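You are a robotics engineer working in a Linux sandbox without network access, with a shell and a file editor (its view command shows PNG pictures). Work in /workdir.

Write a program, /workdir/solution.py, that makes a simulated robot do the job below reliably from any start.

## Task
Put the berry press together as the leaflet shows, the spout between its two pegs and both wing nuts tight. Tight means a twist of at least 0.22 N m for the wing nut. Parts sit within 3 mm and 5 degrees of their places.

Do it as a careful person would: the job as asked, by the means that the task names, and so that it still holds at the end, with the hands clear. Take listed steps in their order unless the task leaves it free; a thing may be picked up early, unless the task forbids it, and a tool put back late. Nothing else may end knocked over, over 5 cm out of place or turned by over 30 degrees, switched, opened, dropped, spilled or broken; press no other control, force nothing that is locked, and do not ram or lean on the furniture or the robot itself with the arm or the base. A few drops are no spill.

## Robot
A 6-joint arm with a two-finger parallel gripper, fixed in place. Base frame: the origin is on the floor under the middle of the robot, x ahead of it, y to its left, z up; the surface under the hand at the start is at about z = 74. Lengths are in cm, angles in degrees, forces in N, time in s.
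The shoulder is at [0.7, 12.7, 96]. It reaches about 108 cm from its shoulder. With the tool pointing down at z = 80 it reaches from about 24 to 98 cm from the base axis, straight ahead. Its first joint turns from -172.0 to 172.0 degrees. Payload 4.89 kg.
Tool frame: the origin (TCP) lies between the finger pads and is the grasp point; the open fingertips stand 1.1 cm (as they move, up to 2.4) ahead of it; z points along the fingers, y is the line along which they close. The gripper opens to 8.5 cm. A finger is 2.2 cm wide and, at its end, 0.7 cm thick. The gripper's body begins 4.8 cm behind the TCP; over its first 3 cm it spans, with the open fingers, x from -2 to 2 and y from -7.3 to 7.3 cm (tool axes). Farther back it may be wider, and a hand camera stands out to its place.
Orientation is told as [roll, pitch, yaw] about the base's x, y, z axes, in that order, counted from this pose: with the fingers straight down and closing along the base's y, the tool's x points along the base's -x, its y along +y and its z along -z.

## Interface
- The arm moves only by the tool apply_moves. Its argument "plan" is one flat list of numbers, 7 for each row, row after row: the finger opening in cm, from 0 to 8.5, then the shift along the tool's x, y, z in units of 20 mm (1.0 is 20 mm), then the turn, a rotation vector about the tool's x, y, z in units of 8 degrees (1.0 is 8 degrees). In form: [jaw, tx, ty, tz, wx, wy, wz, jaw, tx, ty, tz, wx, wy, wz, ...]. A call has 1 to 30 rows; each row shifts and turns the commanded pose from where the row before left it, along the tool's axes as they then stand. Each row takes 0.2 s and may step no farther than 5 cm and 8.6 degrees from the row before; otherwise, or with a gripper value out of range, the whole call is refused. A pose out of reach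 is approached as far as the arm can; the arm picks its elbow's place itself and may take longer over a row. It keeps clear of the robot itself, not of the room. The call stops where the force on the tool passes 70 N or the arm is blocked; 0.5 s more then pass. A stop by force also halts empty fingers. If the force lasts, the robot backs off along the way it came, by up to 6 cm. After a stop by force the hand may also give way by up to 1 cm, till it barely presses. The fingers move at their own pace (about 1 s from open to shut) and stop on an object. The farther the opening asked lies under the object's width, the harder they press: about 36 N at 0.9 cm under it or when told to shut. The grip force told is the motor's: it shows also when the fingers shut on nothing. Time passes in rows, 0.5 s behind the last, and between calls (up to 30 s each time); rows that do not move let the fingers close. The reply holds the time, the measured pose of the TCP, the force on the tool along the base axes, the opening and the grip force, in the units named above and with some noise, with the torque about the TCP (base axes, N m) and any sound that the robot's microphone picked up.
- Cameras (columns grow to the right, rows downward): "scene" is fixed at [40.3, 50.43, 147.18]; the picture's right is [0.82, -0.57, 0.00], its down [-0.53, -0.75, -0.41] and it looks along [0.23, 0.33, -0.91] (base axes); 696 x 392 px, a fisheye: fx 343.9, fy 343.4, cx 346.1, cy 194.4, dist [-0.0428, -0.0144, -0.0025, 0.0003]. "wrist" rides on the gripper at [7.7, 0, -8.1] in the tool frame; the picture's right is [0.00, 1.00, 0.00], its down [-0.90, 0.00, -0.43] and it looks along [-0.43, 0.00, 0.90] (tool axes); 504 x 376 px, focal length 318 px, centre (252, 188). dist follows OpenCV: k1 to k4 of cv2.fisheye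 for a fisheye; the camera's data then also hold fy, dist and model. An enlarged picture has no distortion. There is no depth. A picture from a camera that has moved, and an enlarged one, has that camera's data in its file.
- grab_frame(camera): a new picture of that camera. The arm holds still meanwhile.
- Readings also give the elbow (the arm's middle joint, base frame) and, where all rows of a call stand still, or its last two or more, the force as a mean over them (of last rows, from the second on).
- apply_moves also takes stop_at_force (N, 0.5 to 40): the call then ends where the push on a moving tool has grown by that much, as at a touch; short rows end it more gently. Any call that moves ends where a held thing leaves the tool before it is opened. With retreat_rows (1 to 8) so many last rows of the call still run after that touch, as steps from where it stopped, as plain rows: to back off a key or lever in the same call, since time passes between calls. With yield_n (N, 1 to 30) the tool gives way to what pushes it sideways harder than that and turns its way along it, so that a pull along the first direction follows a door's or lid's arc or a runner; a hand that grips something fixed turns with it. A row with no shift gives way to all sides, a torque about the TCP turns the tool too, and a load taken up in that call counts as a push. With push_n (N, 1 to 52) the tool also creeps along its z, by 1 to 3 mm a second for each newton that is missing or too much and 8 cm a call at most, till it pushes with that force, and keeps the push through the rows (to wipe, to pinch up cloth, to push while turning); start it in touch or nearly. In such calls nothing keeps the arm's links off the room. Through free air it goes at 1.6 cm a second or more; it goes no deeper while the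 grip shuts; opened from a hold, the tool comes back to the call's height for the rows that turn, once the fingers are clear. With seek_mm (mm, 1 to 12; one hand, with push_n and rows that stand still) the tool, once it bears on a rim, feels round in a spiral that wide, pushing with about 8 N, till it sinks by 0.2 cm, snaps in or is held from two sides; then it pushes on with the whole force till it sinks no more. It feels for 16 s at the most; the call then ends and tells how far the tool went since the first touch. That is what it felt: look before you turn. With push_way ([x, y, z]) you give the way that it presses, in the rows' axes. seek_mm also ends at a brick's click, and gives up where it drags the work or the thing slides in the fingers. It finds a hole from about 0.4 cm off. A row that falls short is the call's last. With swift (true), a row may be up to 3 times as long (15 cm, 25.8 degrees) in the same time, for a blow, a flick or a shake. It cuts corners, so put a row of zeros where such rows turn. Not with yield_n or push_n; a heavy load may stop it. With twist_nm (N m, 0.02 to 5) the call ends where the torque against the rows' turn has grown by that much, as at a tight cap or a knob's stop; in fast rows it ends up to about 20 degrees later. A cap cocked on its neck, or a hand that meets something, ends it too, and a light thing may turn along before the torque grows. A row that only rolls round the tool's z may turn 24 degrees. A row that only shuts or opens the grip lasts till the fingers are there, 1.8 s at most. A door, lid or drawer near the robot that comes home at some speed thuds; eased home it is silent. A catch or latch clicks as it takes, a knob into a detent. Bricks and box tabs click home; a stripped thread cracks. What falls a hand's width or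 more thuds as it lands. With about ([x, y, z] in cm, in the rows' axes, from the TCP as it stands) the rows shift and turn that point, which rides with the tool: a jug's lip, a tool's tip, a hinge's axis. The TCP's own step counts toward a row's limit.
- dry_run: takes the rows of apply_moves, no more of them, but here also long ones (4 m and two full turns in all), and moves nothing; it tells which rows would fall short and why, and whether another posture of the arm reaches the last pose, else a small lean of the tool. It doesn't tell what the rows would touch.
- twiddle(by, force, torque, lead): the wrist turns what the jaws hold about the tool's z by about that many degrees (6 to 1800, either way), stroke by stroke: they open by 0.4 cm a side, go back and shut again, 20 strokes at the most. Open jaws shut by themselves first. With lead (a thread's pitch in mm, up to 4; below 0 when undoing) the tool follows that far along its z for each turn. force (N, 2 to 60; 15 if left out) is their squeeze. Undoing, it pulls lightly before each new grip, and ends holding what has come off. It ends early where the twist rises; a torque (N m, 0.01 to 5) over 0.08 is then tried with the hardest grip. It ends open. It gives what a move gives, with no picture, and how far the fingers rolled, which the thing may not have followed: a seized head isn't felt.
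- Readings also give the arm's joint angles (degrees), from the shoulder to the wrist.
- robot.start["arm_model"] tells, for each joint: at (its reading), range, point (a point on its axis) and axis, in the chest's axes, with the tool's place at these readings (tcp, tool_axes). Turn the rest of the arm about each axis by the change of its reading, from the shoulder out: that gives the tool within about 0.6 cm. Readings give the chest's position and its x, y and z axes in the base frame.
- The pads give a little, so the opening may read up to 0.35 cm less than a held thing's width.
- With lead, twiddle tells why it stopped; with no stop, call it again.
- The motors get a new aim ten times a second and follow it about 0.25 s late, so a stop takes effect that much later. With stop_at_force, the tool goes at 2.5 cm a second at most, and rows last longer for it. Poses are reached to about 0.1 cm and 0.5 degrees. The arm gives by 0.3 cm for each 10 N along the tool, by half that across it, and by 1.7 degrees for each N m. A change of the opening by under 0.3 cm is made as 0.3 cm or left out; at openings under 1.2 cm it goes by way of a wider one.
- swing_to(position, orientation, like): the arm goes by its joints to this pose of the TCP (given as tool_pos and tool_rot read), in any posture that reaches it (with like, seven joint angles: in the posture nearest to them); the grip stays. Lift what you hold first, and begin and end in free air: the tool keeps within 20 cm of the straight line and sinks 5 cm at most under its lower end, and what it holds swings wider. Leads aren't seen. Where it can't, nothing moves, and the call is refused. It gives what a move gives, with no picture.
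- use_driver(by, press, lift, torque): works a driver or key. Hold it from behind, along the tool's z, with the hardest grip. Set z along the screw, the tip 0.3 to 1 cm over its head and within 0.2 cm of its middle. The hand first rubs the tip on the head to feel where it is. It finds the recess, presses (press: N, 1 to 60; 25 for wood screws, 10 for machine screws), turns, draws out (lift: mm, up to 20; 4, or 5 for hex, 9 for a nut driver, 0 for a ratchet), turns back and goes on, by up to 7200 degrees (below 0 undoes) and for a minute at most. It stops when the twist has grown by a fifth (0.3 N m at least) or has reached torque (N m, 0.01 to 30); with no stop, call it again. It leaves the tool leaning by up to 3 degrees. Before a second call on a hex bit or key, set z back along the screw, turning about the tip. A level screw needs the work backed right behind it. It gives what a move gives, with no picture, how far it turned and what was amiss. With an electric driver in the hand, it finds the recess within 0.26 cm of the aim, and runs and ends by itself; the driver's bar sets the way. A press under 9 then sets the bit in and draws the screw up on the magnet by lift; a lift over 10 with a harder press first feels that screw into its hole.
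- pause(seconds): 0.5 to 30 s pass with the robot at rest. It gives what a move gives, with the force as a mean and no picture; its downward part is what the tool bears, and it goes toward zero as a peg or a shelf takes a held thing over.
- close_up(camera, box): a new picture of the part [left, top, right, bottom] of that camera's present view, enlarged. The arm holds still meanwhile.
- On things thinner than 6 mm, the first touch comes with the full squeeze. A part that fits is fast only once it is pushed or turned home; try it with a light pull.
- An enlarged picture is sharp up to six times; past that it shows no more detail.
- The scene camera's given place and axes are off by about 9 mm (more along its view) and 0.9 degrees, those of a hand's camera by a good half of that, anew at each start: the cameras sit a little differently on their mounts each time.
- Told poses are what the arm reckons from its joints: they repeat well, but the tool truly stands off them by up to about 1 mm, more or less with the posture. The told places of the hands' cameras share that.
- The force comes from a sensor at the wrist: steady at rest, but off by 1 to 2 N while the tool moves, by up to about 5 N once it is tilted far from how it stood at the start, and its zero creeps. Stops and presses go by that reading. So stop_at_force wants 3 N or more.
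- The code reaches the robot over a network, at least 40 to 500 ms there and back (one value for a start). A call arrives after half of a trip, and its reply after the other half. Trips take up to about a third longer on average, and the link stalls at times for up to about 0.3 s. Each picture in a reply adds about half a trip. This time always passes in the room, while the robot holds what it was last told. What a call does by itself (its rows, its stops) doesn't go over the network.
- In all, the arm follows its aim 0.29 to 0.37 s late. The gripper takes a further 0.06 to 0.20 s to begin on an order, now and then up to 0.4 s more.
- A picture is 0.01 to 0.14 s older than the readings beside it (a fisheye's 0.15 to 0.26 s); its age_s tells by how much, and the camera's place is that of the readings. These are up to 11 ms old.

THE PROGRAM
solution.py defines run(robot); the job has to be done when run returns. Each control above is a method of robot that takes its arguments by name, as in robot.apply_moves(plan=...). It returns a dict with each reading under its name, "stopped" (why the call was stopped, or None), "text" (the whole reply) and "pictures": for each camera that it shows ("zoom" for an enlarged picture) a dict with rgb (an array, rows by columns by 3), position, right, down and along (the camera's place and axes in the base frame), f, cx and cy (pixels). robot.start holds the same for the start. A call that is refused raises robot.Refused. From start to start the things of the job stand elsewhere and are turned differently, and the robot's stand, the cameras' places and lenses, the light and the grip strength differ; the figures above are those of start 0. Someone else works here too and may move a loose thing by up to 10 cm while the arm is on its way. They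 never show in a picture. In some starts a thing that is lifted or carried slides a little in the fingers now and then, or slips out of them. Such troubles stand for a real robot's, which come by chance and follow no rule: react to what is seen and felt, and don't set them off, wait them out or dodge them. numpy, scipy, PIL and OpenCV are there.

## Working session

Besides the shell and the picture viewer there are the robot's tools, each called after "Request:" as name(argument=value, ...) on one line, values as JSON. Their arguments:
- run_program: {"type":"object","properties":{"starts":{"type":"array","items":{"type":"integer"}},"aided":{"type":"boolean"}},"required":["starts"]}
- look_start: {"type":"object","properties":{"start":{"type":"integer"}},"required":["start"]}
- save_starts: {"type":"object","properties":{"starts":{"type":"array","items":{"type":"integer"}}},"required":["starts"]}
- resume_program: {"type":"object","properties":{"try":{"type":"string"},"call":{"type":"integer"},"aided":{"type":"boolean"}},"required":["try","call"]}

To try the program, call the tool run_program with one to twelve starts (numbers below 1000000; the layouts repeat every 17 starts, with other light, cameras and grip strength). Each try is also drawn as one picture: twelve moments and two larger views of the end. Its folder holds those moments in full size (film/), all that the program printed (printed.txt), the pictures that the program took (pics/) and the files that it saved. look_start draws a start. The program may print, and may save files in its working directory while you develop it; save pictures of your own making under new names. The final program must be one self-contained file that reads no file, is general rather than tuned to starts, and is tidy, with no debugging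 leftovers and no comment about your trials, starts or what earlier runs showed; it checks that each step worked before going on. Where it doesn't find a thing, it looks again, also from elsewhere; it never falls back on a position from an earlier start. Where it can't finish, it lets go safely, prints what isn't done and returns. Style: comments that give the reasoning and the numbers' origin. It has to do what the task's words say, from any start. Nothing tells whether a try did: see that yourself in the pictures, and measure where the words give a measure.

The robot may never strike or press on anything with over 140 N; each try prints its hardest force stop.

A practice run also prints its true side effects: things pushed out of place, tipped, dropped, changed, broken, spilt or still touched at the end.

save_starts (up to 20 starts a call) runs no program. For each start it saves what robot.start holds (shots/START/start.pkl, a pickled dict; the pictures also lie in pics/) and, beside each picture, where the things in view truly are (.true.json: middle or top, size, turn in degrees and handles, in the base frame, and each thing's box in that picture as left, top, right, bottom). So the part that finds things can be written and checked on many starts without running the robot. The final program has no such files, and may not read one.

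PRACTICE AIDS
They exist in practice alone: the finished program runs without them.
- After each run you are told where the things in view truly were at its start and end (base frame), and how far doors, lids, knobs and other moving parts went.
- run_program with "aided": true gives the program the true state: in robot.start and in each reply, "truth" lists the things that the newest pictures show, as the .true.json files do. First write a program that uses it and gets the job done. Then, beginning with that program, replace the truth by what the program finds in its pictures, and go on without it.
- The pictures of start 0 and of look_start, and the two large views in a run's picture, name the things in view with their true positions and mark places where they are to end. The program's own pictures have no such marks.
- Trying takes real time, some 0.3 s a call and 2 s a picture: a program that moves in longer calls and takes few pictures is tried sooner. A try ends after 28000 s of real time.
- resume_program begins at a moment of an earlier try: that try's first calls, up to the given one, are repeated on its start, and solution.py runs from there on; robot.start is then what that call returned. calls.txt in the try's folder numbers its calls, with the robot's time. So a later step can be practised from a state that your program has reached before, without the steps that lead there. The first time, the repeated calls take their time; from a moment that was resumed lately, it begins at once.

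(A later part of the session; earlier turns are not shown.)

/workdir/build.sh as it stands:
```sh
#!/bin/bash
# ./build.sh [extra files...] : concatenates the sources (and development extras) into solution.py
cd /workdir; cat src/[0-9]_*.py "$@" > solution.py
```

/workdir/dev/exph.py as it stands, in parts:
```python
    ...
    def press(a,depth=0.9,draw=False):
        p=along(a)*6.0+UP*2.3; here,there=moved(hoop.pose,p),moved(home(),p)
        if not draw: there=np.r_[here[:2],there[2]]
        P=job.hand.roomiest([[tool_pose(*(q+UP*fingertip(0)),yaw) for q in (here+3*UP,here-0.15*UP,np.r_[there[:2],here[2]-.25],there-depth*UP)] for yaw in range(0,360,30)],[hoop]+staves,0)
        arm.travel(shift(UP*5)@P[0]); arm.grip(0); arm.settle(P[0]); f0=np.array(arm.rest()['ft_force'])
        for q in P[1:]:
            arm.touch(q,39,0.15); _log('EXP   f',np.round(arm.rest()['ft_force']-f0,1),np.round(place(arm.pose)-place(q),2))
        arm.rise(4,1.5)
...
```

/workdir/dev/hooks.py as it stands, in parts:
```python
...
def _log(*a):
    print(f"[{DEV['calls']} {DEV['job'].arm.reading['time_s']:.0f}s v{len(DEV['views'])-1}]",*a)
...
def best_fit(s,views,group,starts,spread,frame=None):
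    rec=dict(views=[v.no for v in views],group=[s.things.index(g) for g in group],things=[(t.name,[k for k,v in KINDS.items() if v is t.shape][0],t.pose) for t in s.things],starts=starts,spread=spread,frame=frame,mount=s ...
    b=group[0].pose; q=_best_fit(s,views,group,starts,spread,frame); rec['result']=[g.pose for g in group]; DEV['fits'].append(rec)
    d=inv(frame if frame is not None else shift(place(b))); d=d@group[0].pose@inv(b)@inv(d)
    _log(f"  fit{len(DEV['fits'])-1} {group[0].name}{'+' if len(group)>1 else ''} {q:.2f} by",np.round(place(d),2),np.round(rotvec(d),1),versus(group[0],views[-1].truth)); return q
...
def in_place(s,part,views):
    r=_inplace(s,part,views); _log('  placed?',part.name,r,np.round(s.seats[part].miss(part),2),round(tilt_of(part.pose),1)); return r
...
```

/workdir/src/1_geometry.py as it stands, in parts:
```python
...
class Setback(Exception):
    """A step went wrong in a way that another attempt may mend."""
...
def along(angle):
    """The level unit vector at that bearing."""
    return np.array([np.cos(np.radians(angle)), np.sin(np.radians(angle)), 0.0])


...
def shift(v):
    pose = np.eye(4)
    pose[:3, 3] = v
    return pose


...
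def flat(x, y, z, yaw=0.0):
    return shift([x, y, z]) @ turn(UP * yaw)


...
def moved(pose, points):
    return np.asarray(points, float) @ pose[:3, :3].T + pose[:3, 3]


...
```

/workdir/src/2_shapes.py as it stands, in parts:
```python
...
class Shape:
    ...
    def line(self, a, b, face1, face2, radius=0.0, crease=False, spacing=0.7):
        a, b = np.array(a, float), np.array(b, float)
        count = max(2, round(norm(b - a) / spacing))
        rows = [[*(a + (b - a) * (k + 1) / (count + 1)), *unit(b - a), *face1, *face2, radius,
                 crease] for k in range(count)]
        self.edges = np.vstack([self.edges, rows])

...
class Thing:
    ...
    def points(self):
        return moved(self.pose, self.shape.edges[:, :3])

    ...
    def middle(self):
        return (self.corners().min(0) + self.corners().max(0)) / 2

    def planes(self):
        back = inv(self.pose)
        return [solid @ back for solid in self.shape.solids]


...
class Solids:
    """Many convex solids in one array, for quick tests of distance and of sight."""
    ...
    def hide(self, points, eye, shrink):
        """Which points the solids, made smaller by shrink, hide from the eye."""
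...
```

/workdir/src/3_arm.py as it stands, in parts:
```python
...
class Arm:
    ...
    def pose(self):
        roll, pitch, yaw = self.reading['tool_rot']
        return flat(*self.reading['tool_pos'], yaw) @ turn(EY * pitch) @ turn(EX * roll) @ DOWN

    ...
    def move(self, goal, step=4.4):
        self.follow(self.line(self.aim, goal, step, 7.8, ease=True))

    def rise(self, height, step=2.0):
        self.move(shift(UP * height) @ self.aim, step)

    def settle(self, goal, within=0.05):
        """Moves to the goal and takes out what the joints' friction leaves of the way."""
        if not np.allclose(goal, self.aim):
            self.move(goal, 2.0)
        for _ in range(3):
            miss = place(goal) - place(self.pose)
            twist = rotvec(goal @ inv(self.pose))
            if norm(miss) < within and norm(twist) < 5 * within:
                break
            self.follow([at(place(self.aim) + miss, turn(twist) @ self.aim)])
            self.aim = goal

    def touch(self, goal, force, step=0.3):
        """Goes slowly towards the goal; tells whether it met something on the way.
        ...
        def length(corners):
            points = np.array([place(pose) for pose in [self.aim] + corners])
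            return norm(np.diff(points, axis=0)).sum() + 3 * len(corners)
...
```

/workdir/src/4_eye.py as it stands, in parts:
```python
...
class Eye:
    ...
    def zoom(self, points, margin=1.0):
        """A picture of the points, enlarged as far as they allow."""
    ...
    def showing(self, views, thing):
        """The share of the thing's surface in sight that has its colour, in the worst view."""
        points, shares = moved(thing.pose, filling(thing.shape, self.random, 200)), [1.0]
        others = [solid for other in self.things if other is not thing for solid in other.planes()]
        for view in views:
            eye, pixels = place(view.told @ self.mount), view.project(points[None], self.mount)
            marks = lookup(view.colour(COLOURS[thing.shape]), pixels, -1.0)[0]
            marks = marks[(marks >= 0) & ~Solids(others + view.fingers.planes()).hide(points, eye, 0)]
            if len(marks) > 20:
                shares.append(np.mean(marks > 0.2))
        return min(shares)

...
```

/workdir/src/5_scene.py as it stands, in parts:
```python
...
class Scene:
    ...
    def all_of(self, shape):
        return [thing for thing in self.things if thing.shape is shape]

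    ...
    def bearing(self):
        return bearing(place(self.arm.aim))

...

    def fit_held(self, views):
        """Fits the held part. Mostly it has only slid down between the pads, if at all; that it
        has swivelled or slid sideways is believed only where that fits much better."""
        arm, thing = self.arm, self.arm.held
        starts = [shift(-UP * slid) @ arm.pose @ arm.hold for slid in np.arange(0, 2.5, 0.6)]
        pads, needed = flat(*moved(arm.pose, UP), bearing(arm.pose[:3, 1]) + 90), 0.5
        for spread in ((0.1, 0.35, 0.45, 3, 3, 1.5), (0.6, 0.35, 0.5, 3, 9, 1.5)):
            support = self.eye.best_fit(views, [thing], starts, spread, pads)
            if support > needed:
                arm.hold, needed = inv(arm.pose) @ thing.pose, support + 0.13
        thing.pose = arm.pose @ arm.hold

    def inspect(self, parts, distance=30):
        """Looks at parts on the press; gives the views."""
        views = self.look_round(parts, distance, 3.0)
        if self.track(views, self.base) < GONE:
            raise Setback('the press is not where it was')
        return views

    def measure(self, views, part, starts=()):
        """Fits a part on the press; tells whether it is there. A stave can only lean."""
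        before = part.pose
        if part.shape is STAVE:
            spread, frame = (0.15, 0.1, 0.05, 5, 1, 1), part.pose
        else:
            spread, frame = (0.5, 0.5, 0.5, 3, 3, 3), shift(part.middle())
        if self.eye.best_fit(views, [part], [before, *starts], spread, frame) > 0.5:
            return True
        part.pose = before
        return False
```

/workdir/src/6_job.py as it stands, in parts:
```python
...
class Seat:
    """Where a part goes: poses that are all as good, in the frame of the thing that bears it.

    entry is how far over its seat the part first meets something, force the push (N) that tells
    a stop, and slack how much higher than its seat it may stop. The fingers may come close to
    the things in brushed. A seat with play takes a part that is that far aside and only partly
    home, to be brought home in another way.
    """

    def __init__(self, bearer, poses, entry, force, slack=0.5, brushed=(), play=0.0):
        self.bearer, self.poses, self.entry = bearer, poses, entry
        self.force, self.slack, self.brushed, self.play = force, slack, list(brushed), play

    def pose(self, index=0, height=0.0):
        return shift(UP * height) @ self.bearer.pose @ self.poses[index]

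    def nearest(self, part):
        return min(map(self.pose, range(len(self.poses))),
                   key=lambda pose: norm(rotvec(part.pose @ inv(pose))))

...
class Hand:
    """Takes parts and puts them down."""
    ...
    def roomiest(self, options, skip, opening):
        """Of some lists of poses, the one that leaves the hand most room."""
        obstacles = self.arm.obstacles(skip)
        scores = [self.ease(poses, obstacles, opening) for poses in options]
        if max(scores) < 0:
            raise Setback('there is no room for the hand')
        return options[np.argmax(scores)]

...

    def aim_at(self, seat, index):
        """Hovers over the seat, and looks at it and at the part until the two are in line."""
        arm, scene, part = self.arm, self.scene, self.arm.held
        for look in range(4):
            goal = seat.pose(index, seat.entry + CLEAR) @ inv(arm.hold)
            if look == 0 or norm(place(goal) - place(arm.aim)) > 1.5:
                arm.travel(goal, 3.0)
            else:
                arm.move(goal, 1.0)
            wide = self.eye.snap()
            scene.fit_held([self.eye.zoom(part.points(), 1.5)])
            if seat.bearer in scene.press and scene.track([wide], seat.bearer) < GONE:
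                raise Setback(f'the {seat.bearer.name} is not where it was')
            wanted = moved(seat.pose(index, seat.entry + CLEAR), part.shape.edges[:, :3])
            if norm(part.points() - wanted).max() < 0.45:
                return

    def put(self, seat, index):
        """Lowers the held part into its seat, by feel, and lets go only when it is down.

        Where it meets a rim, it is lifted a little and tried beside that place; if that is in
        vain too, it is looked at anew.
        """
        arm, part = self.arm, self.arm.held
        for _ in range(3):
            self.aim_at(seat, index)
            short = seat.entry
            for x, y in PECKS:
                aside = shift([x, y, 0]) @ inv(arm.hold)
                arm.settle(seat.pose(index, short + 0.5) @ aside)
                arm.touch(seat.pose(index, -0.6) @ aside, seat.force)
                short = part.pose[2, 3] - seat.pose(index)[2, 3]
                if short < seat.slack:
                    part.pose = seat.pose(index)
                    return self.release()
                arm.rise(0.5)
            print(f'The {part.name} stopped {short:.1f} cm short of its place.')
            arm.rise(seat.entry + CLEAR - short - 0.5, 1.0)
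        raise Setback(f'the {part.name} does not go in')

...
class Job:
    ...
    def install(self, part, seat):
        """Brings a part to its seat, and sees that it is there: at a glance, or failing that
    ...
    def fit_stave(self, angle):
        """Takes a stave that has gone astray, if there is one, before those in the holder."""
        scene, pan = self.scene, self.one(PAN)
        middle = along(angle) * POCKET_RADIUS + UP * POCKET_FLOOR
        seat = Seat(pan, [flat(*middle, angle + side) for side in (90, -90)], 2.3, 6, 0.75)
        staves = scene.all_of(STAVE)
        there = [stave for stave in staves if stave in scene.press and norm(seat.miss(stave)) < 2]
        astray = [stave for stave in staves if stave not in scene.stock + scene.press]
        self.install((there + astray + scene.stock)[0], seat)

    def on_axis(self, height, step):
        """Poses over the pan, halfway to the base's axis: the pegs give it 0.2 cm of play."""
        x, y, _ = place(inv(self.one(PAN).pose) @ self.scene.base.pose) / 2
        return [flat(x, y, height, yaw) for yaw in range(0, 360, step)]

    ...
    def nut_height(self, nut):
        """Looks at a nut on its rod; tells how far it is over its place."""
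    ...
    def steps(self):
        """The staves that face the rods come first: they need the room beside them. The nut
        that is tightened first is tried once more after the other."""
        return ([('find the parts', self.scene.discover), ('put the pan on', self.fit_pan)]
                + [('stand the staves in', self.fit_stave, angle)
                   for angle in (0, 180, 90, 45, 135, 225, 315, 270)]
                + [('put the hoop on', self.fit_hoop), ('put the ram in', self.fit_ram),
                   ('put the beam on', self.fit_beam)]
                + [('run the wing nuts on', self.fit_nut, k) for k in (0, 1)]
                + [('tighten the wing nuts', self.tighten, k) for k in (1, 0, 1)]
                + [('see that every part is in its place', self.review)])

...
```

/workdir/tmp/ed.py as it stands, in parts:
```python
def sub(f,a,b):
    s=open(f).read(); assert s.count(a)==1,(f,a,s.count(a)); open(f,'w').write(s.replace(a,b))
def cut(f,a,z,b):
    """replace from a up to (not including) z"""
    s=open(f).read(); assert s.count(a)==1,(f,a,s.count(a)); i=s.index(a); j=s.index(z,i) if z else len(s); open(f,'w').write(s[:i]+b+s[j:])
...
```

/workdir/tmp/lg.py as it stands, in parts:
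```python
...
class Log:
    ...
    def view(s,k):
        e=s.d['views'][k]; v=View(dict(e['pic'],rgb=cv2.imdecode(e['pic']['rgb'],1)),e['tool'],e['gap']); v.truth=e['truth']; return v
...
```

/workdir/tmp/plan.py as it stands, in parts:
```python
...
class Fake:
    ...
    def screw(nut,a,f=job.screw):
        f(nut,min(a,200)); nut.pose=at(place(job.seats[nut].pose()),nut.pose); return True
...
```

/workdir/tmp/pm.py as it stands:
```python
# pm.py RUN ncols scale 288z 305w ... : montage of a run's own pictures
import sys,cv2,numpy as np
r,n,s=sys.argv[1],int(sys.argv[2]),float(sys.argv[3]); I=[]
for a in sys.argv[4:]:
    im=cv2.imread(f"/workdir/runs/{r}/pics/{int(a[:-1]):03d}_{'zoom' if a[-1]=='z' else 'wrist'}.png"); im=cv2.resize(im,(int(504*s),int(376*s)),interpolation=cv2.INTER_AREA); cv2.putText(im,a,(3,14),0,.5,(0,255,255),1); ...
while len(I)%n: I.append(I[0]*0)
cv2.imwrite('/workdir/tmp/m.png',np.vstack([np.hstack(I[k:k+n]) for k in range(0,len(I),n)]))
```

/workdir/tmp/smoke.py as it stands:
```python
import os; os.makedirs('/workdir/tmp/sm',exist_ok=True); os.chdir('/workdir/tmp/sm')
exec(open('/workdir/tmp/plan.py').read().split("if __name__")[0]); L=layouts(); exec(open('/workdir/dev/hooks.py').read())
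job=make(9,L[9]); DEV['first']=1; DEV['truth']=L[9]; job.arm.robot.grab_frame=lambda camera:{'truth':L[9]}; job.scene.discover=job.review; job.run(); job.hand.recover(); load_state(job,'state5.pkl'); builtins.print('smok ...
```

```bash
cd /workdir && python3 tmp/pm.py 076_start34 3 1.2 908z 911z 914z; cat dev/hooks.py | head -150
```

```text
# ======================= development hooks =======================
import pickle, traceback, time as _time
KINDS={'juice pan':PAN,'press stave':STAVE,'basket hoop':HOOP,'press ram':RAM,'press beam':BEAM,'wing nut':NUT,'berry press base':BASE,'stave holder':HOLDER,'leaflet':LEAFLET}
DEV=dict(views=[],fits=[],truth=[],calls=0,job=None)
import builtins
_F=open('dev.txt','w',buffering=1)
def print(*a): builtins.print(*a,file=_F)
def _log(*a):
    print(f"[{DEV['calls']} {DEV['job'].arm.reading['time_s']:.0f}s v{len(DEV['views'])-1}]",*a)
class _Robot:
    def __init__(s,r): s.r=r; s.start=r.start; s.Refused=r.Refused
    def __getattr__(s,n):
        f=getattr(s.r,n)
        def g(**k):
            DEV['calls']+=1; r=f(**k)
            if r.get('pictures') and 'truth' in r:
                DEV['truth']=r['truth']
                if DEV.get('step')==0:
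                    T=DEV.setdefault('t0',[]); T+=[t for t in r['truth'] if not any(u['name']==t['name'] and norm(np.subtract(u['centre'],t['centre']))<1 for u in T)]; pickle.dump(T,open('truth0.pkl','wb'))
            if n=='dry_run' and 'fall short' in r['text']: _log('   DRY',r['text'][:200].replace('\n',' '))
            if n!='dry_run':
                t=r['text']; known=('time_s','tool_','ft_','finger_gap','grasp_force','joint','elbow','chest')
                extra=[l for l in t.split('\n') if l and not l.startswith(known+('mean force',))]
                if n=='apply_moves' and extra: _log('   >',' | '.join(extra).replace("; the commanded pose now lies on the row's line, as far along as the tool got",'').replace('the force on the tool changed by as much as was asked','FORCE').replace('; the commanded pose is now the measured one','')[:230],r['tool_pos'],r['ft_force'],r['ft_torque'][2],r['finger_gap'])
            return r
        return g
_view_of=Eye.view_of
def view_of(s,reply,name):
    v=_view_of(s,reply,name); p=reply['pictures'][name]; v.no=len(DEV['views']); v.truth=reply.get('truth',[])
    DEV['views'].append(dict(pic=dict(p,rgb=cv2.imencode('.jpg',p['rgb'],[1,97])[1]),tool=v.tool,gap=s.arm.gap,truth=v.truth)); return v
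Eye.view_of=view_of
def true_mid(th):
    c=np.vstack(th.shape.corners); m=(c.min(0)+c.max(0))/2
    if th.shape is PAN: m=np.array([0,-1.8,1.42])
    return moved(th.pose,m)
def versus(th,truth):
    T=[t for t in truth if KINDS.get(t['name']) is th.shape]
    if not T: return ''
    m=true_mid(th); t=min(T,key=lambda t:norm(m-t['centre'])); per={HOOP:45,RAM:1e-3,PAN:360,BASE:360}.get(th.shape,180)
    e=m-t['centre']; return f"err({e[0]:.2f},{e[1]:.2f},{e[2]:.2f} w{wrap(yaw_of(th.pose)-t['yaw'],per):.1f} t{tilt_of(th.pose):.1f}/{t['tilt']})"
_best_fit=Eye.best_fit
def best_fit(s,views,group,starts,spread,frame=None):
    rec=dict(views=[v.no for v in views],group=[s.things.index(g) for g in group],things=[(t.name,[k for k,v in KINDS.items() if v is t.shape][0],t.pose) for t in s.things],starts=starts,spread=spread,frame=frame,mount=s.mount)
    b=group[0].pose; q=_best_fit(s,views,group,starts,spread,frame); rec['result']=[g.pose for g in group]; DEV['fits'].append(rec)
    d=inv(frame if frame is not None else shift(place(b))); d=d@group[0].pose@inv(b)@inv(d)
    _log(f"  fit{len(DEV['fits'])-1} {group[0].name}{'+' if len(group)>1 else ''} {q:.2f} by",np.round(place(d),2),np.round(rotvec(d),1),versus(group[0],views[-1].truth)); return q
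Eye.best_fit=best_fit
def report(truth=None):
    job=DEV['job']; truth=truth or DEV['truth']; B=job.scene.base.pose; out=[]
    tb=[t for t in truth if t['name']=='berry press base']
    if tb: B=at(np.r_[tb[0]['centre'][:2],TABLE],B) if norm((place(B)-tb[0]['centre'])[:2])>.15 else B
    for t in truth:
        p=moved(inv(B),t['centre']); S=KINDS.get(t['name']); w=t['yaw']-yaw_of(B)
        if abs(p[0])>12 or abs(p[1])>9 or S is BASE: continue
        if S is STAVE:
            a=round(bearing(p)/45)*45; e=p-along(a)*5.7; out.append(f"s{a%360}({e@along(a):.2f},{e@along(a+90):.2f},{p[2]-8.5:.1f} t{t['tilt']})")
        else:
            e=p-{PAN:[0,-1.8,4.02],HOOP:[0,0,13.15],RAM:[0,0,10.84],BEAM:[0,0,17.94],NUT:[np.sign(p[0])*10.4,0,20.26]}.get(S,0)
            out.append(f"{t['name'].split()[-1]}({e[0]:.2f},{e[1]:.2f},{e[2]:.2f} w{wrap(w,{HOOP:45,BEAM:180,PAN:360}.get(S,1e-3)):.0f} t{t['tilt']})")
    _log('TRUE',' '.join(sorted(out)))
def _wrap(cls,name,after=None):
    f=getattr(cls,name)
    def g(s,*a,**k):
        _log(name,*[getattr(x,'name',x) for x in a if isinstance(x,(Thing,int,float))]); r=f(s,*a,**k)
        if after: after(s,r,*a)
        return r
    setattr(cls,name,g)
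def _chosen(s,r,part,seat,*a):
    g=part.pose@seat.pose; _log(f'  grip {seat.kind} cost {seat.cost:.1f} at',np.round(place(g),1))
_wrap(Hand,'take',_chosen); _wrap(Hand,'make_handy'); _wrap(Hand,'put'); _wrap(Hand,'park'); _wrap(Job,'press_down'); _wrap(Job,'spread'); _wrap(Job,'screw'); _wrap(Scene,'locate'); _wrap(Scene,'survey'); _wrap(Scene,'locate_fallen',lambda s,r,th:_log('  fallen?',r,np.round(place(th.pose),1),versus(th,DEV['truth']))); _wrap(Scene,'inspect',lambda *a:report()); _wrap(Scene,'calibrate',lambda s,r,*a:_log('  base',versus(s.base,DEV['truth']),np.round(place(s.eye.mount),2),np.round(rotvec(s.eye.mount),2)))
def _lost(s,*a):
    r=s.arm.robot.grab_frame(camera='scene')['truth']+s.arm.robot.grab_frame(camera='wrist')['truth']
    _log('AROUND',sorted({(t['name'].split()[-1],*t['centre'],t['yaw'],t['tilt']) for t in r if t['tilt']>3 or norm((place(s.arm.pose)-t['centre'])[:2])<9 and t['name']!='berry press base'}))
_wrap(Hand,'recover',_lost)
_wrap(Hand,'aim_at',lambda s,*a:_log('  load',s.arm.reading['ft_force'],s.arm.reading['grasp_force'],s.arm.gap))
_init=Job.__init__
def init(s,robot): _init(s,robot); DEV['job']=s
Job.__init__=init
_run=run
def run(robot):
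    t0=_time.process_time()
    try: _run(_Robot(robot))
    except Exception: print('CRASH',traceback.format_exc()[-900:]); builtins.print('CRASH',traceback.format_exc()[-120:])
    try:
        r=robot.grab_frame(camera='wrist'); T=r.get('truth',[]); r=robot.grab_frame(camera='scene'); T+=[t for t in r.get('truth',[]) if t not in T]
        if T: report(T)
    except Exception as e: print('no report',e)
    pickle.dump(dict(views=DEV['views'],fits=DEV['fits'],start={k:v for k,v in robot.start.items() if k!='pictures'}),open('log.pkl','wb')); print(f'cpu {_time.process_time()-t0:.0f}s')

def _state(job):
    sc,arm=job.scene,job.arm; ix=lambda L:[sc.things.index(t) for t in L]
    return dict(things=[(t.name,[k for k,v in KINDS.items() if v is t.shape][0],t.pose) for t in sc.things],press=ix(sc.press),stock=ix(sc.stock),seen=ix(sc.seen),spots=sc.spots,seats=[(sc.things.index(p),sc.things.index(q.bearer),q.poses) for p,q in job.seats.items()],mount=job.scene.eye.mount,aim=arm.aim,jaw=arm.jaw,calls=DEV['calls'])
_persist=Job.persist
def persist(s,step,*a):
    if step.__name__!='recover':
        k=DEV['step']=DEV.get('step',-1)+1
        if not DEV.get('first',0)<=k<=DEV.get('last',99): return True
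        _log('==== STEP',k,step.__name__,*a)
        if s.scene.things: pickle.dump(_state(s),open(f'state{k}.pkl','wb'))
    return _persist(s,step,*a)
Job.persist=persist
def load_state(job,path):
    d=pickle.load(open(path,'rb')); sc,arm=job.scene,job.arm
    sc.things[:]=[Thing(n,KINDS[k],p) for n,k,p in d['things']]; T=sc.things
    sc.press=[T[i] for i in d['press']]; sc.stock=[T[i] for i in d['stock']]; sc.seen=[T[i] for i in d['seen']]; sc.spots=d['spots']; job.seats={T[i]:Seat(T[j],P,0,0) for i,j,P in d['seats']}
    sc.base,sc.holder=sc.all_of(BASE)+sc.all_of(HOLDER); job.scene.eye.mount=d['mount']; arm.aim=d['aim']; arm.jaw=d['jaw']; DEV['calls']=d['calls']; job.scene.eye.snap()

_miss=Seat.miss
_inplace=Job.in_place
def in_place(s,part,views):
    r=_inplace(s,part,views); _log('  placed?',part.name,r,np.round(s.seats[part].miss(part),2),round(tilt_of(part.pose),1)); return r
Job.in_place=in_place
_rest=Arm.rest
def rest(s):
    r=_rest(s); _log('  rest torque',r['ft_torque'][2],'roll',s.roll,'force',r['ft_force']); return r
Arm.rest=rest
_wrap(Job,'nut_height',lambda s,r,*a:_log('  nut height',round(r,2)))
_note=Arm.note
def note(s,reading):
    h=s.held
    try: _note(s,reading)
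    except Setback: _log('SLIP',h.name,np.round(place(h.pose),1),'tool',reading['tool_pos']); raise
Arm.note=note
```

View /workdir/tmp/m.png

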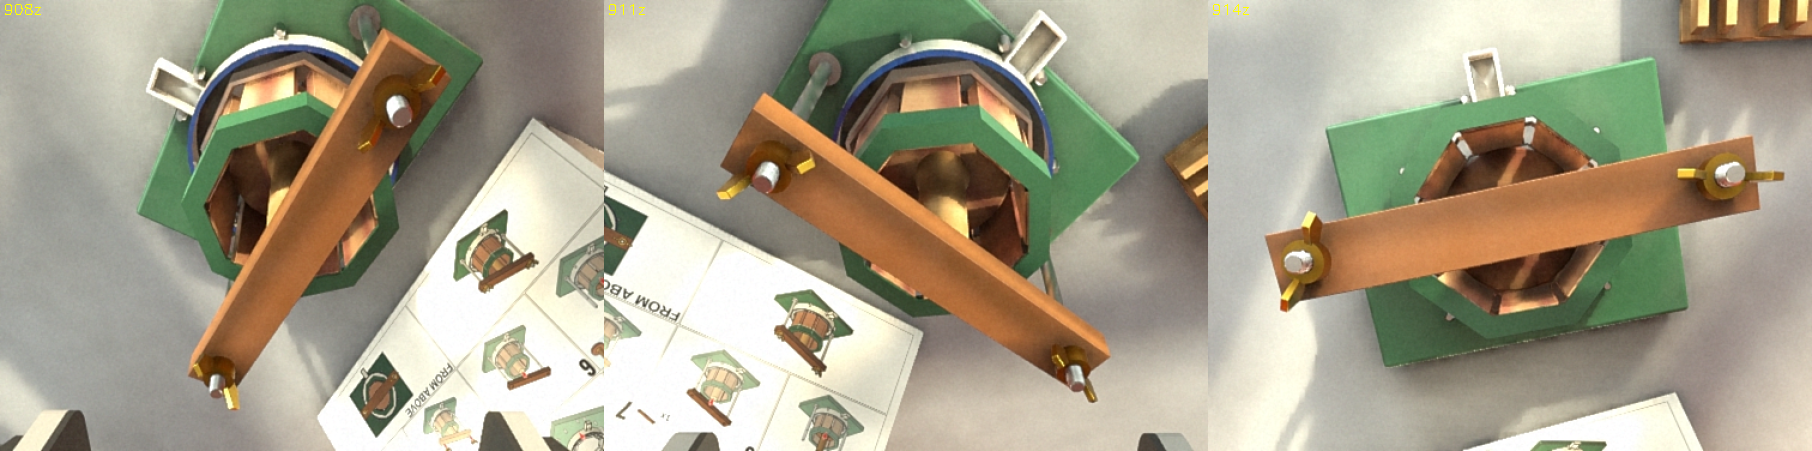

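```bash
cd /workdir && ls runs/076_start34/pics | grep png | tr '\n' ' ' | sed 's/_zoom.png/z/g; s/_wrist.png/w/g'
```

```text
000_scene.png 000w 006w 009w 013w 016w 020w 023w 027w 030w 034w 037w 041w 044w 048z 052z 055z 060z 063z 067z 073w 074z 079z 091w 092w 105z 109z 112z 116w 117z 121z 134w 135z 142z 148z 160w 161z 169z 175z 187w 188z 197z 201z 215w 216z 224z 230z 242w 243z 259z 264z 275w 276z 284z 289z 304w 305z 312z 316z 328w 329z 337z 342w 343z 347z 358w 359w 372z 375z 378z 433z 436z 439z 443w 444z 448z 461w 462w 464w 465w 478z 481z 484z 499z 502z 505z 508w 509z 513w 525w 526w 537z 540z 543z 547w 548z 552z 563w 564z 574z 578z 581z 671z 674z 677z 680w 681z 685z 697w 698z 710z 713z 716z 803z 806z 809z 908z 911z 914z 
```

```bash
cd /workdir && python3 tmp/pm.py 076_start34 3 1.0 433z 436z 439z
```

```text
(no output)
```

View /workdir/tmp/m.png

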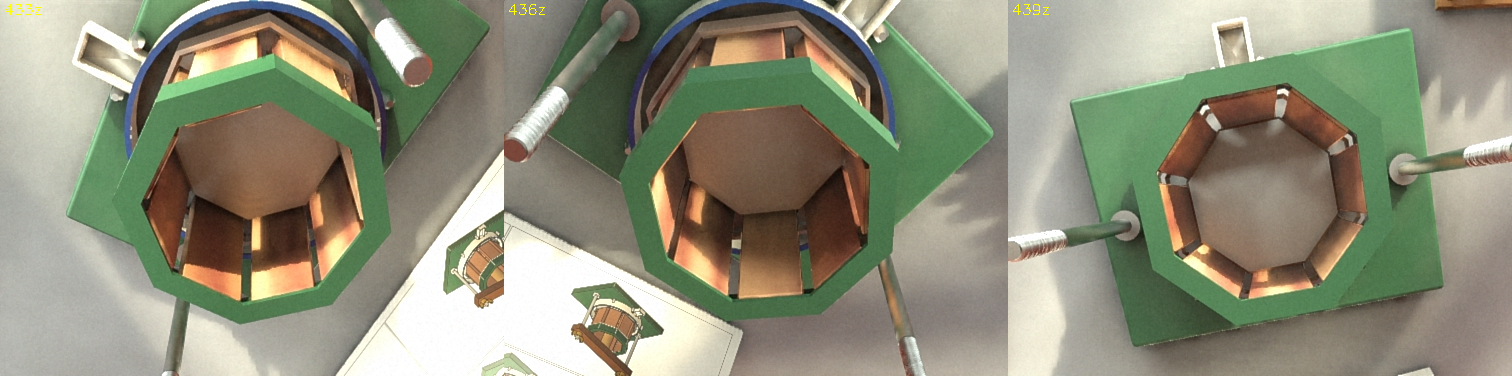

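```bash
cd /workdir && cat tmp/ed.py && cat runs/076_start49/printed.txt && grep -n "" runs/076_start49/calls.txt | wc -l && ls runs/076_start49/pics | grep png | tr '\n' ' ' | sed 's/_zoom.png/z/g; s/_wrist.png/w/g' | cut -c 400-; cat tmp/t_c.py
```

```text
def sub(f,a,b):
    s=open(f).read(); assert s.count(a)==1,(f,a,s.count(a)); open(f,'w').write(s.replace(a,b))
def cut(f,a,z,b):
    """replace from a up to (not including) z"""
    s=open(f).read(); assert s.count(a)==1,(f,a,s.count(a)); i=s.index(a); j=s.index(z,i) if z else len(s); open(f,'w').write(s[:i]+b+s[j:])
G,H,A,E,S,J=('/workdir/src/'+n+'.py' for n in '1_geometry 2_shapes 3_arm 4_eye 5_scene 6_job'.split())
Setback: a wing nut does not go down its rod.
The press is together and both wing nuts are tight.
1027
40w 441w 453z 456z 460z 518z 522z 525z 583z 586z 589z 592w 593z 598z 607w 608z 621z 624z 627z 630w 631z 635w 649w 650w 661z 664z 667z 670w 671z 675z 687w 688z 698z 701z 704z 799z 802z 806z 809w 810z 814z 825w 826z 837z 840z 843z 945z 948z 951z 976z 979z 982z 
exec(open('/workdir/tmp/lg.py').read().split("if __name__")[0])
import collections
R=collections.defaultdict(list)
for run in sys.argv[1:]:
    L=Log(run); F=L.d['fits']
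    for k,f in enumerate(F):
        n=f['things'][f['group'][0]][0]; sp=tuple(f['spread'])
        if sp not in((0.15,0.1,0.05,5,1,1),(0.5,0.5,0.5,3,3,3)): continue
        f,V,G=L.fit(k); th=G[0]; last=f['views'][-1]==F[-1]['views'][-1]
        if n=='stave' and len(V)==3 and not last and k%3: continue
        R[n,len(V),last].append((round(L.eye.showing(V,th),2),run[-2:],k))
        if n=='stave' and len(V)==1:
            pan=[t for t in L.eye.things if t.shape is PAN][0]
            for a in (45,-45):
                g=Thing('stave',STAVE,pan.pose@turn(UP*a)@inv(pan.pose)@th.pose)
                if all(norm(place(t.pose)-place(g.pose))>2 for t in L.eye.things): R['neg',1,0].append((-round(L.eye.showing(V,g),2),run[-2:],k))
for k,v in R.items(): print(k,len(v),'med',np.median([x[0] for x in v]),' '.join(f'{a}@{b}:{c}' for a,b,c in sorted(v)[:7]))
print(np.percentile([-x[0] for x in R['neg',1,0]],[50,70,80,90]))
```

```bash
cd /workdir && python3 tmp/pm.py 076_start49 3 0.9 837z 840z 843z 945z 948z 951z 976z 979z 982z; sed -n '930,1027p' runs/076_start49/calls.txt | cut -c1-110 | grep -v dry_run | tail -70
```

```text
947 1552.3 s close_up
949 1558.0 s apply_moves
950 1558.2 s close_up
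952 1561.7 s apply_moves
953 1561.8 s close_up
955 1565.2 s apply_moves
956 1565.3 s close_up
958 1571.0 s apply_moves
959 1571.2 s close_up
961 1574.9 s apply_moves
962 1575.0 s close_up
964 1582.8 s apply_moves
965 1584.2 s apply_moves
966 1585.4 s apply_moves
967 1586.5 s apply_moves
968 1587.5 s apply_moves
969 1590.1 s apply_moves
970 1591.1 s apply_moves
971 1592.2 s apply_moves
972 1593.2 s apply_moves
973 1595.0 s apply_moves
974 1597.6 s apply_moves
975 1599.7 s pause
976 1600.9 s apply_moves
977 1603.1 s pause
978 1604.3 s apply_moves
979 1606.5 s pause
980 1607.7 s apply_moves
981 1609.8 s pause
982 1611.4 s apply_moves
983 1613.4 s apply_moves
985 1618.7 s apply_moves
986 1619.7 s apply_moves
987 1620.9 s apply_moves
988 1621.9 s apply_moves
989 1623.0 s apply_moves
990 1625.6 s apply_moves
991 1627.6 s apply_moves
992 1629.9 s apply_moves
993 1632.0 s pause
994 1633.2 s apply_moves
995 1635.4 s pause
996 1636.6 s apply_moves
997 1638.8 s pause
998 1640.6 s apply_moves
999 1642.6 s apply_moves
1001 1649.5 s apply_moves
1002 1650.5 s apply_moves
1003 1651.7 s apply_moves
1004 1652.7 s apply_moves
1005 1653.7 s apply_moves
1006 1654.8 s apply_moves
1007 1657.4 s apply_moves
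1008 1658.4 s apply_moves
1009 1659.4 s apply_moves
1010 1661.3 s apply_moves
1011 1662.3 s apply_moves
1012 1664.4 s pause
1013 1665.7 s apply_moves
1014 1667.8 s pause
1015 1669.4 s apply_moves
1016 1671.4 s apply_moves
1018 1678.5 s apply_moves
1019 1679.7 s apply_moves
1020 1681.1 s apply_moves
1021 1681.3 s close_up
1023 1687.0 s apply_moves
1024 1687.1 s close_up
1026 1690.9 s apply_moves
1027 1691.0 s close_up
```

View /workdir/tmp/m.png

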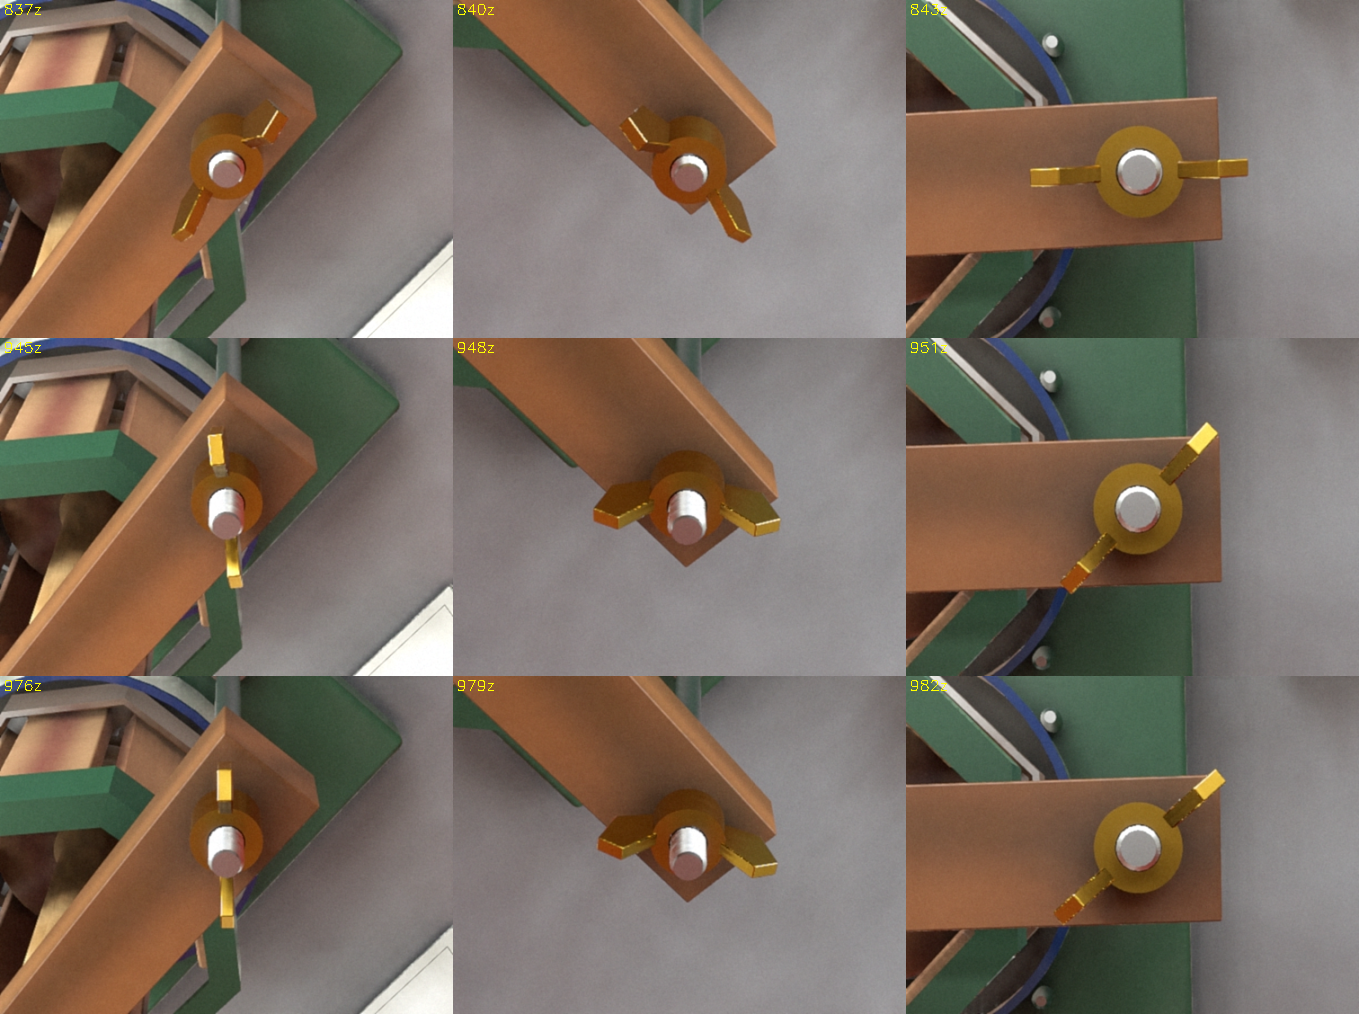

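```bash
cd /workdir/tmp && cat > e80.py <<'EOF'
from ed import *
sub(E,'''            marks = marks[(marks >= 0) & ~Solids(others + view.fingers.planes()).hide(points, eye, 0)]
''','''            hidden = Solids(others + view.fingers.planes()).hide(points, eye, 0)
            marks = marks[(marks >= 0) & ~hidden]
''')
cut(S,'    def fit_held(self','    def inspect(self','''    def fit_held(self, views, slide):
        """Fits the held part. Mostly it has only slid down between the pads, by up to slide; that
        it has swivelled or slid sideways is believed only where that fits much better."""
        arm, thing, down = self.arm, self.arm.held, min(slide, 0.45)
        starts = [shift(-UP * slid) @ arm.pose @ arm.hold for slid in np.arange(0, slide, 0.6)]
        pads, needed = flat(*moved(arm.pose, UP), bearing(arm.pose[:3, 1]) + 90), 0.5
        for spread in ((0.1, 0.35, down, 3, 3, 1.5), (0.6, 0.35, down, 3, 9, 1.5)):
            support = self.eye.best_fit(views, [thing], starts, spread, pads)
            if support > needed:
                arm.hold, needed = inv(arm.pose) @ thing.pose, support + 0.13
        thing.pose = arm.pose @ arm.hold

''')
cut(S,'    def measure(self',None,'''    def measure(self, views, part, starts=()):
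        """Fits a part on the press; tells whether it is there. A stave can only lean.

        An empty seat has edges too, so the part's colour has to show as well. A single view is
        the easiest to mislead, and has to be clear in both.
        """
        before = part.pose
        edges, colour = (0.5, 0.15) if len(views) > 1 else (SURE, 0.45)
        if part.shape is STAVE:
            spread, frame = (0.15, 0.1, 0.05, 5, 1, 1), part.pose
        else:
            spread, frame = (0.5, 0.5, 0.5, 3, 3, 3), shift(part.middle())
        if (self.eye.best_fit(views, [part], [before, *starts], spread, frame) > edges
                and self.eye.showing(views, part) > colour):
            return True
        part.pose = before
        return False
''')
sub(J,'''    home, to be brought home in another way.
    """

    def __init__(self, bearer, poses, entry, force, slack=0.5, brushed=(), play=0.0):
        self.bearer, self.poses, self.entry = bearer, poses, entry
''','''    home, to be brought home in another way. ledge is the step, in the bearer's frame, to a flat
    place beside the seat, on which the part's foot can be felt for.
    """

    def __init__(self, bearer, poses, entry, force, slack=0.5, brushed=(), play=0.0, ledge=None):
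        self.bearer, self.poses, self.entry, self.ledge = bearer, poses, entry, ledge
''')
sub(J,'''    def aim_at(self, seat, index):
        """Hovers over the seat, and looks at it and at the part until the two are in line."""
''','''    def aim_at(self, seat, index, slide=2.5):
        """Hovers over the seat, and looks at it and at the part until the two are in line. The
        part may have slid so far; as a rule, by most of the pads' length."""
''')
sub(J,"scene.fit_held([self.eye.zoom(part.points(), 1.5)])","scene.fit_held([self.eye.zoom(part.points(), 1.5)], slide)")
sub(J,'''    def put(self, seat, index):
''','''    def gauge(self, seat, index, hold):
        """Feels on the ledge how far the part has slid from an earlier hold. From above, the
        camera can miss that by 1 cm, and a stop on a rim would then pass for one in the seat."""
        arm = self.arm
        ledge = seat.bearer.pose @ shift(seat.ledge) @ seat.poses[index]
        arm.move(shift(UP * CLEAR) @ ledge @ inv(arm.hold), 1.0)
        height = (arm.aim @ hold - ledge)[2, 3]
        if not arm.touch(shift(-UP * (height + 0.6)) @ arm.aim, seat.force):
            raise Setback(f'the {arm.held.name} meets nothing where it should')
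        slid = (arm.pose @ hold - ledge)[2, 3]
        arm.hold = inv(arm.pose) @ shift(-UP * slid) @ arm.pose @ hold
        arm.rise(CLEAR, 1.0)

    def put(self, seat, index):
''')
sub(J,'''        for _ in range(3):
            self.aim_at(seat, index)
            short = seat.entry
''','''        for again in range(3):
            hold = arm.hold
            self.aim_at(seat, index)
            if seat.ledge is not None and (again or abs(arm.hold - hold)[2, 3] > 0.25):
                self.gauge(seat, index, hold)
                self.aim_at(seat, index, 0.05)
            short = seat.entry
''')
sub(J,'''        seat = Seat(pan, [flat(*middle, angle + side) for side in (90, -90)], 2.3, 6, 0.75)
''','''        seat = Seat(pan, [flat(*middle, angle + side) for side in (90, -90)], 2.3, 6, 0.75,
                    play=0.5, ledge=UP * (RAM_SEAT - POCKET_FLOOR) - along(angle) * 2.5)
''')
sub(J,'''    def on_axis(self''','''    def count_staves(self):
        """One stave may have upset another, so all are looked at before the hoop hides them."""
        scene = self.scene
        views = scene.inspect(scene.press[1:], 34)
        for stave in [stave for stave in scene.all_of(STAVE)
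                      if stave not in scene.press or not self.in_place(stave, views)]:
            self.install(stave, self.seats[stave])

    def on_axis(self''')
sub(J,'''                + [('put the hoop on', self.fit_hoop), ('put the ram in', self.fit_ram),
                   ('put the beam on', self.fit_beam)]
''','''                + [('stand the staves in', self.count_staves), ('put the hoop on', self.fit_hoop),
                   ('put the ram in', self.fit_ram), ('put the beam on', self.fit_beam)]
''')
sub(J,'''        for _ in range(3):
            height = self.nut_height(nut)
            if height < 0.1:
                return
            self.screw(nut, height / PITCH * 360)
''','''        tight = False                         # the second nut meets the beam as the first left it
        for _ in range(3):
            height = self.nut_height(nut)
            if height < (0.25 if tight else 0.1):
                return
            tight = self.screw(nut, height / PITCH * 360)
''')
EOF
python3 e80.py && cd .. && cat >> dev/hooks.py <<'EOF'
_gauge=Hand.gauge
def gauge(s,seat,index,hold):
    seen=(s.arm.hold-hold)[2,3]; _gauge(s,seat,index,hold); _log(f'  GAUGE seen {seen:.2f} felt {(s.arm.hold-hold)[2,3]:.2f}')
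Hand.gauge=gauge
_release=Hand.release
def release(s):
    a=s.arm; _log(f'  SHORT {a.held.name} {(a.pose@a.hold-a.held.pose)[2,3]:.2f}'); _release(s)
Hand.release=release
_showing=Eye.showing
def showing(s,views,th):
    r=_showing(s,views,th); _log(f'  COLOUR {th.name} {len(views)} {r:.2f}'); return r
Eye.showing=showing
EOF
./build.sh dev/hooks.py && python3 tmp/smoke.py; awk 'length>100{print FILENAME": "FNR}' src/*.py; cat sb.sh; cat res.sh; cat tmp/plan.py | head -70
```

```text
#!/bin/bash
# ./sb.sh RUN [regex]: setbacks with their context
grep -E "Setback|SLIP|AROUND|CRASH|Error|Not |short|The press|make_handy|park${2:+|$2}" /workdir/runs/$1/dev.txt | grep -v DRY | sed -E 's/ +/ /g; s/np.float64//g' | cut -c1-${W:-170}
#!/bin/bash
# ./res.sh RUN STEP [LASTSTEP] [extra.py]: builds a solution that resumes at that step; prints the call number
cd /workdir
python3 - "$@" <<'P'
import sys,pickle
run,k=sys.argv[1],int(sys.argv[2]); last=int(sys.argv[3]) if len(sys.argv)>3 else 99
raw=open(f'runs/{run}/state{k}.pkl','rb').read(); d=pickle.loads(raw)
open('dev/resume.py','w').write(f'''
DEV['first'],DEV['last']={k},{last}
_jrun=Job.run
def _resumed(s):
    open('in.pkl','wb').write({raw!r}); load_state(s,'in.pkl'); _jrun(s)
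Job.run=_resumed
''')
print('resume',run,'call',d['calls'])
P
./build.sh dev/hooks.py $4 dev/resume.py
# offline planning test with a kinematic fake robot and a perfect eye
import sys,time,glob,pickle,json,cv2,numpy as np
np.set_printoptions(suppress=True,precision=1,linewidth=170)
exec(''.join(open(f).read() for f in sorted(glob.glob('/workdir/src/[0-9]_*.py'))))
from scipy.spatial.transform import Rotation as Rot
KINDS={'juice pan':PAN,'press stave':STAVE,'basket hoop':HOOP,'press ram':RAM,'press beam':BEAM,'wing nut':NUT,'berry press base':BASE,'stave holder':HOLDER,'leaflet':LEAFLET}
def pose_of(t):
    S=KINDS[t['name']]; P=flat(*t['centre'][:2],t['foot_top_z'][0],t['yaw'])
    if S is PAN: P=P@shift([0,1.8,0])
    if S is LEAFLET: P=P@shift([0,-9.65,0])
    return P
def layouts():
    L={}
    for f in glob.glob('/workdir/runs/03[89]_start*/data.pkl'):
        k=int(f.split('start')[1].split('/')[0]); L[k]=pickle.load(open(f,'rb'))['truth']
    for f in glob.glob('/workdir/runs/*/truth0.pkl'):
        k=int(f.split('start')[1].split('/')[0])%17; L.setdefault(k,pickle.load(open(f,'rb')))
    return L
class Fake:
    class Refused(Exception): pass
    def __init__(s,k):
        s.start=pickle.load(open(f'/workdir/shots/{k}/start.pkl','rb')); s.P=None; s.gap=8.5; s.t=0; s.calls=0
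    def reading(s,stopped=None):
        r=Rot.from_matrix((s.P@DOWN)[:3,:3]).as_euler('xyz',degrees=True); sol=s.job.arm.linkage.solve(s.P)
        return {'tool_pos':list(place(s.P)),'tool_rot':list(r),'finger_gap':s.gap,'stopped':stopped,'text':'' if sol else 'out of reach','joint angles':[0]*6+[sol[0] if sol else 0],'ft_torque':[0,0,s.tq],'time_s':s.t,'ft_force':[0,0,0],'grasp_force':0}
    tq=0
    def apply_moves(s,plan,**k):
        s.calls+=1
        for r in np.reshape(plan,(-1,7)):
            assert norm(r[1:4])*2<=5.0 and (norm(r[4:])*8<=8.6 or norm(r[4:6])<1e-6 and abs(r[6])*8<=24),r
            s.P=s.P@shift(r[1:4]*2)@turn(r[4:]*8); s.t+=.2
        g=s.job.hand.grip; s.gap=r[0] if r[0]>0 else (g.width if g else 2.16)
        return s.reading()
    def dry_run(s,plan): return {'text':''}
    def pause(s,seconds): return s.reading()
def make(k,T):
    r=Fake(k); job=Job(r); r.job=job; r.P=job.arm.pose; sc=job.scene
    sc.things[:]=[Thing(t['name'].split()[-1],KINDS[t['name']],pose_of(t)) for t in T]
    sc.base,sc.holder=sc.all_of(BASE)+sc.all_of(HOLDER); sc.press=[sc.base]; sc.stock=sc.all_of(STAVE); sc.seen=[sc.base]
    pl=[place(t.pose) for t in sc.things if t.shape is not STAVE]; sc.spots=[(a+b)/2 for a,b in combinations(pl,2)]+[place(t.pose) for t in sc.things if t.shape in (PAN,HOOP,RAM,BEAM)]
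    sc.eye.snap=lambda:None; sc.eye.zoom=lambda *a:None; sc.eye.best_fit=lambda v,g,st,*a:(carry(g,st[0]),1.0)[1]
    sc.locate=lambda th:sc.face(sc.group_of(th))
    job.arm.move(at(place(job.arm.aim)*[1,1,0]+UP*(TABLE+41),job.arm.aim))
    def screw(nut,a,f=job.screw):
        f(nut,min(a,200)); nut.pose=at(place(job.seats[nut].pose()),nut.pose); return True
    job.screw=screw
    return job
if __name__=='__main__':
    L=layouts()
    for k in map(int,sys.argv[1:]) if sys.argv[1:] else sorted(L):
        t0=time.time(); job=make(k,L[k]); out=[]; tk=job.hand.take
        def take(part,g):
            if part.shape is not STAVE or g.cost>.8: out.append(f"{part.name}:{g.kind}/{g.cost:.1f}")
            return tk(part,g)
        job.hand.take=take; st=job.steps(); job.steps=lambda:st[1:]
        print(k,end=' '); job.run(); print('   ',*out,f'{job.arm.robot.t:.0f}s {time.time()-t0:.0f}cpu',flush=True)Traceback (most recent call last):
  File "/workdir/tmp/smoke.py", line 3, in <module>
    job=make(9,L[9]); DEV['first']=1; DEV['truth']=L[9]; job.arm.robot.grab_frame=lambda camera:{'truth':L[9]}; job.scene.discover=job.review; job.run(); job.hand.recover(); load_state(job,'state5.pkl'); builtins.print('smoke ok',len(open('dev.txt').read()))
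                                                                                                                                               ~~~~~~~^^
  File "<string>", line 2038, in run
  File "<string>", line 101, in persist
  File "<string>", line 2030, in persist
  File "<string>", line 1796, in fit_pan
  File "<string>", line 1787, in install
  File "<string>", line 112, in in_place
  File "<string>", line 1792, in in_place
  File "<string>", line 1399, in measure
  File "<string>", line 135, in showing
  File "<string>", line 902, in showing
AttributeError: 'NoneType' object has no attribute 'told'
```

```bash
cd /workdir/tmp && cat > e81.py <<'EOF'
from ed import *
sub(J,'''        arm.move(shift(UP * CLEAR) @ ledge @ inv(arm.hold), 1.0)
        height = (arm.aim @ hold - ledge)[2, 3]
        if not arm.touch(shift(-UP * (height + 0.6)) @ arm.aim, seat.force):
''','''        above = shift(UP * CLEAR) @ ledge @ inv(arm.hold)
        below = shift(-UP * ((above @ hold - ledge)[2, 3] + 0.6)) @ above
        self.roomiest([[above, below]], seat.brushed, arm.gap)
        arm.move(above, 1.0)
        if not arm.touch(below, seat.force):
''')
sub('plan.py',"sc.eye.snap=lambda:None;","sc.eye.snap=lambda:None; sc.eye.showing=lambda *a:1;")
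EOF
python3 e81.py; cd ..; ./build.sh dev/hooks.py && python3 tmp/smoke.py; awk 'length>100{print FILENAME": "FNR}' src/*.py
```

```text
smoke ok 5453
```

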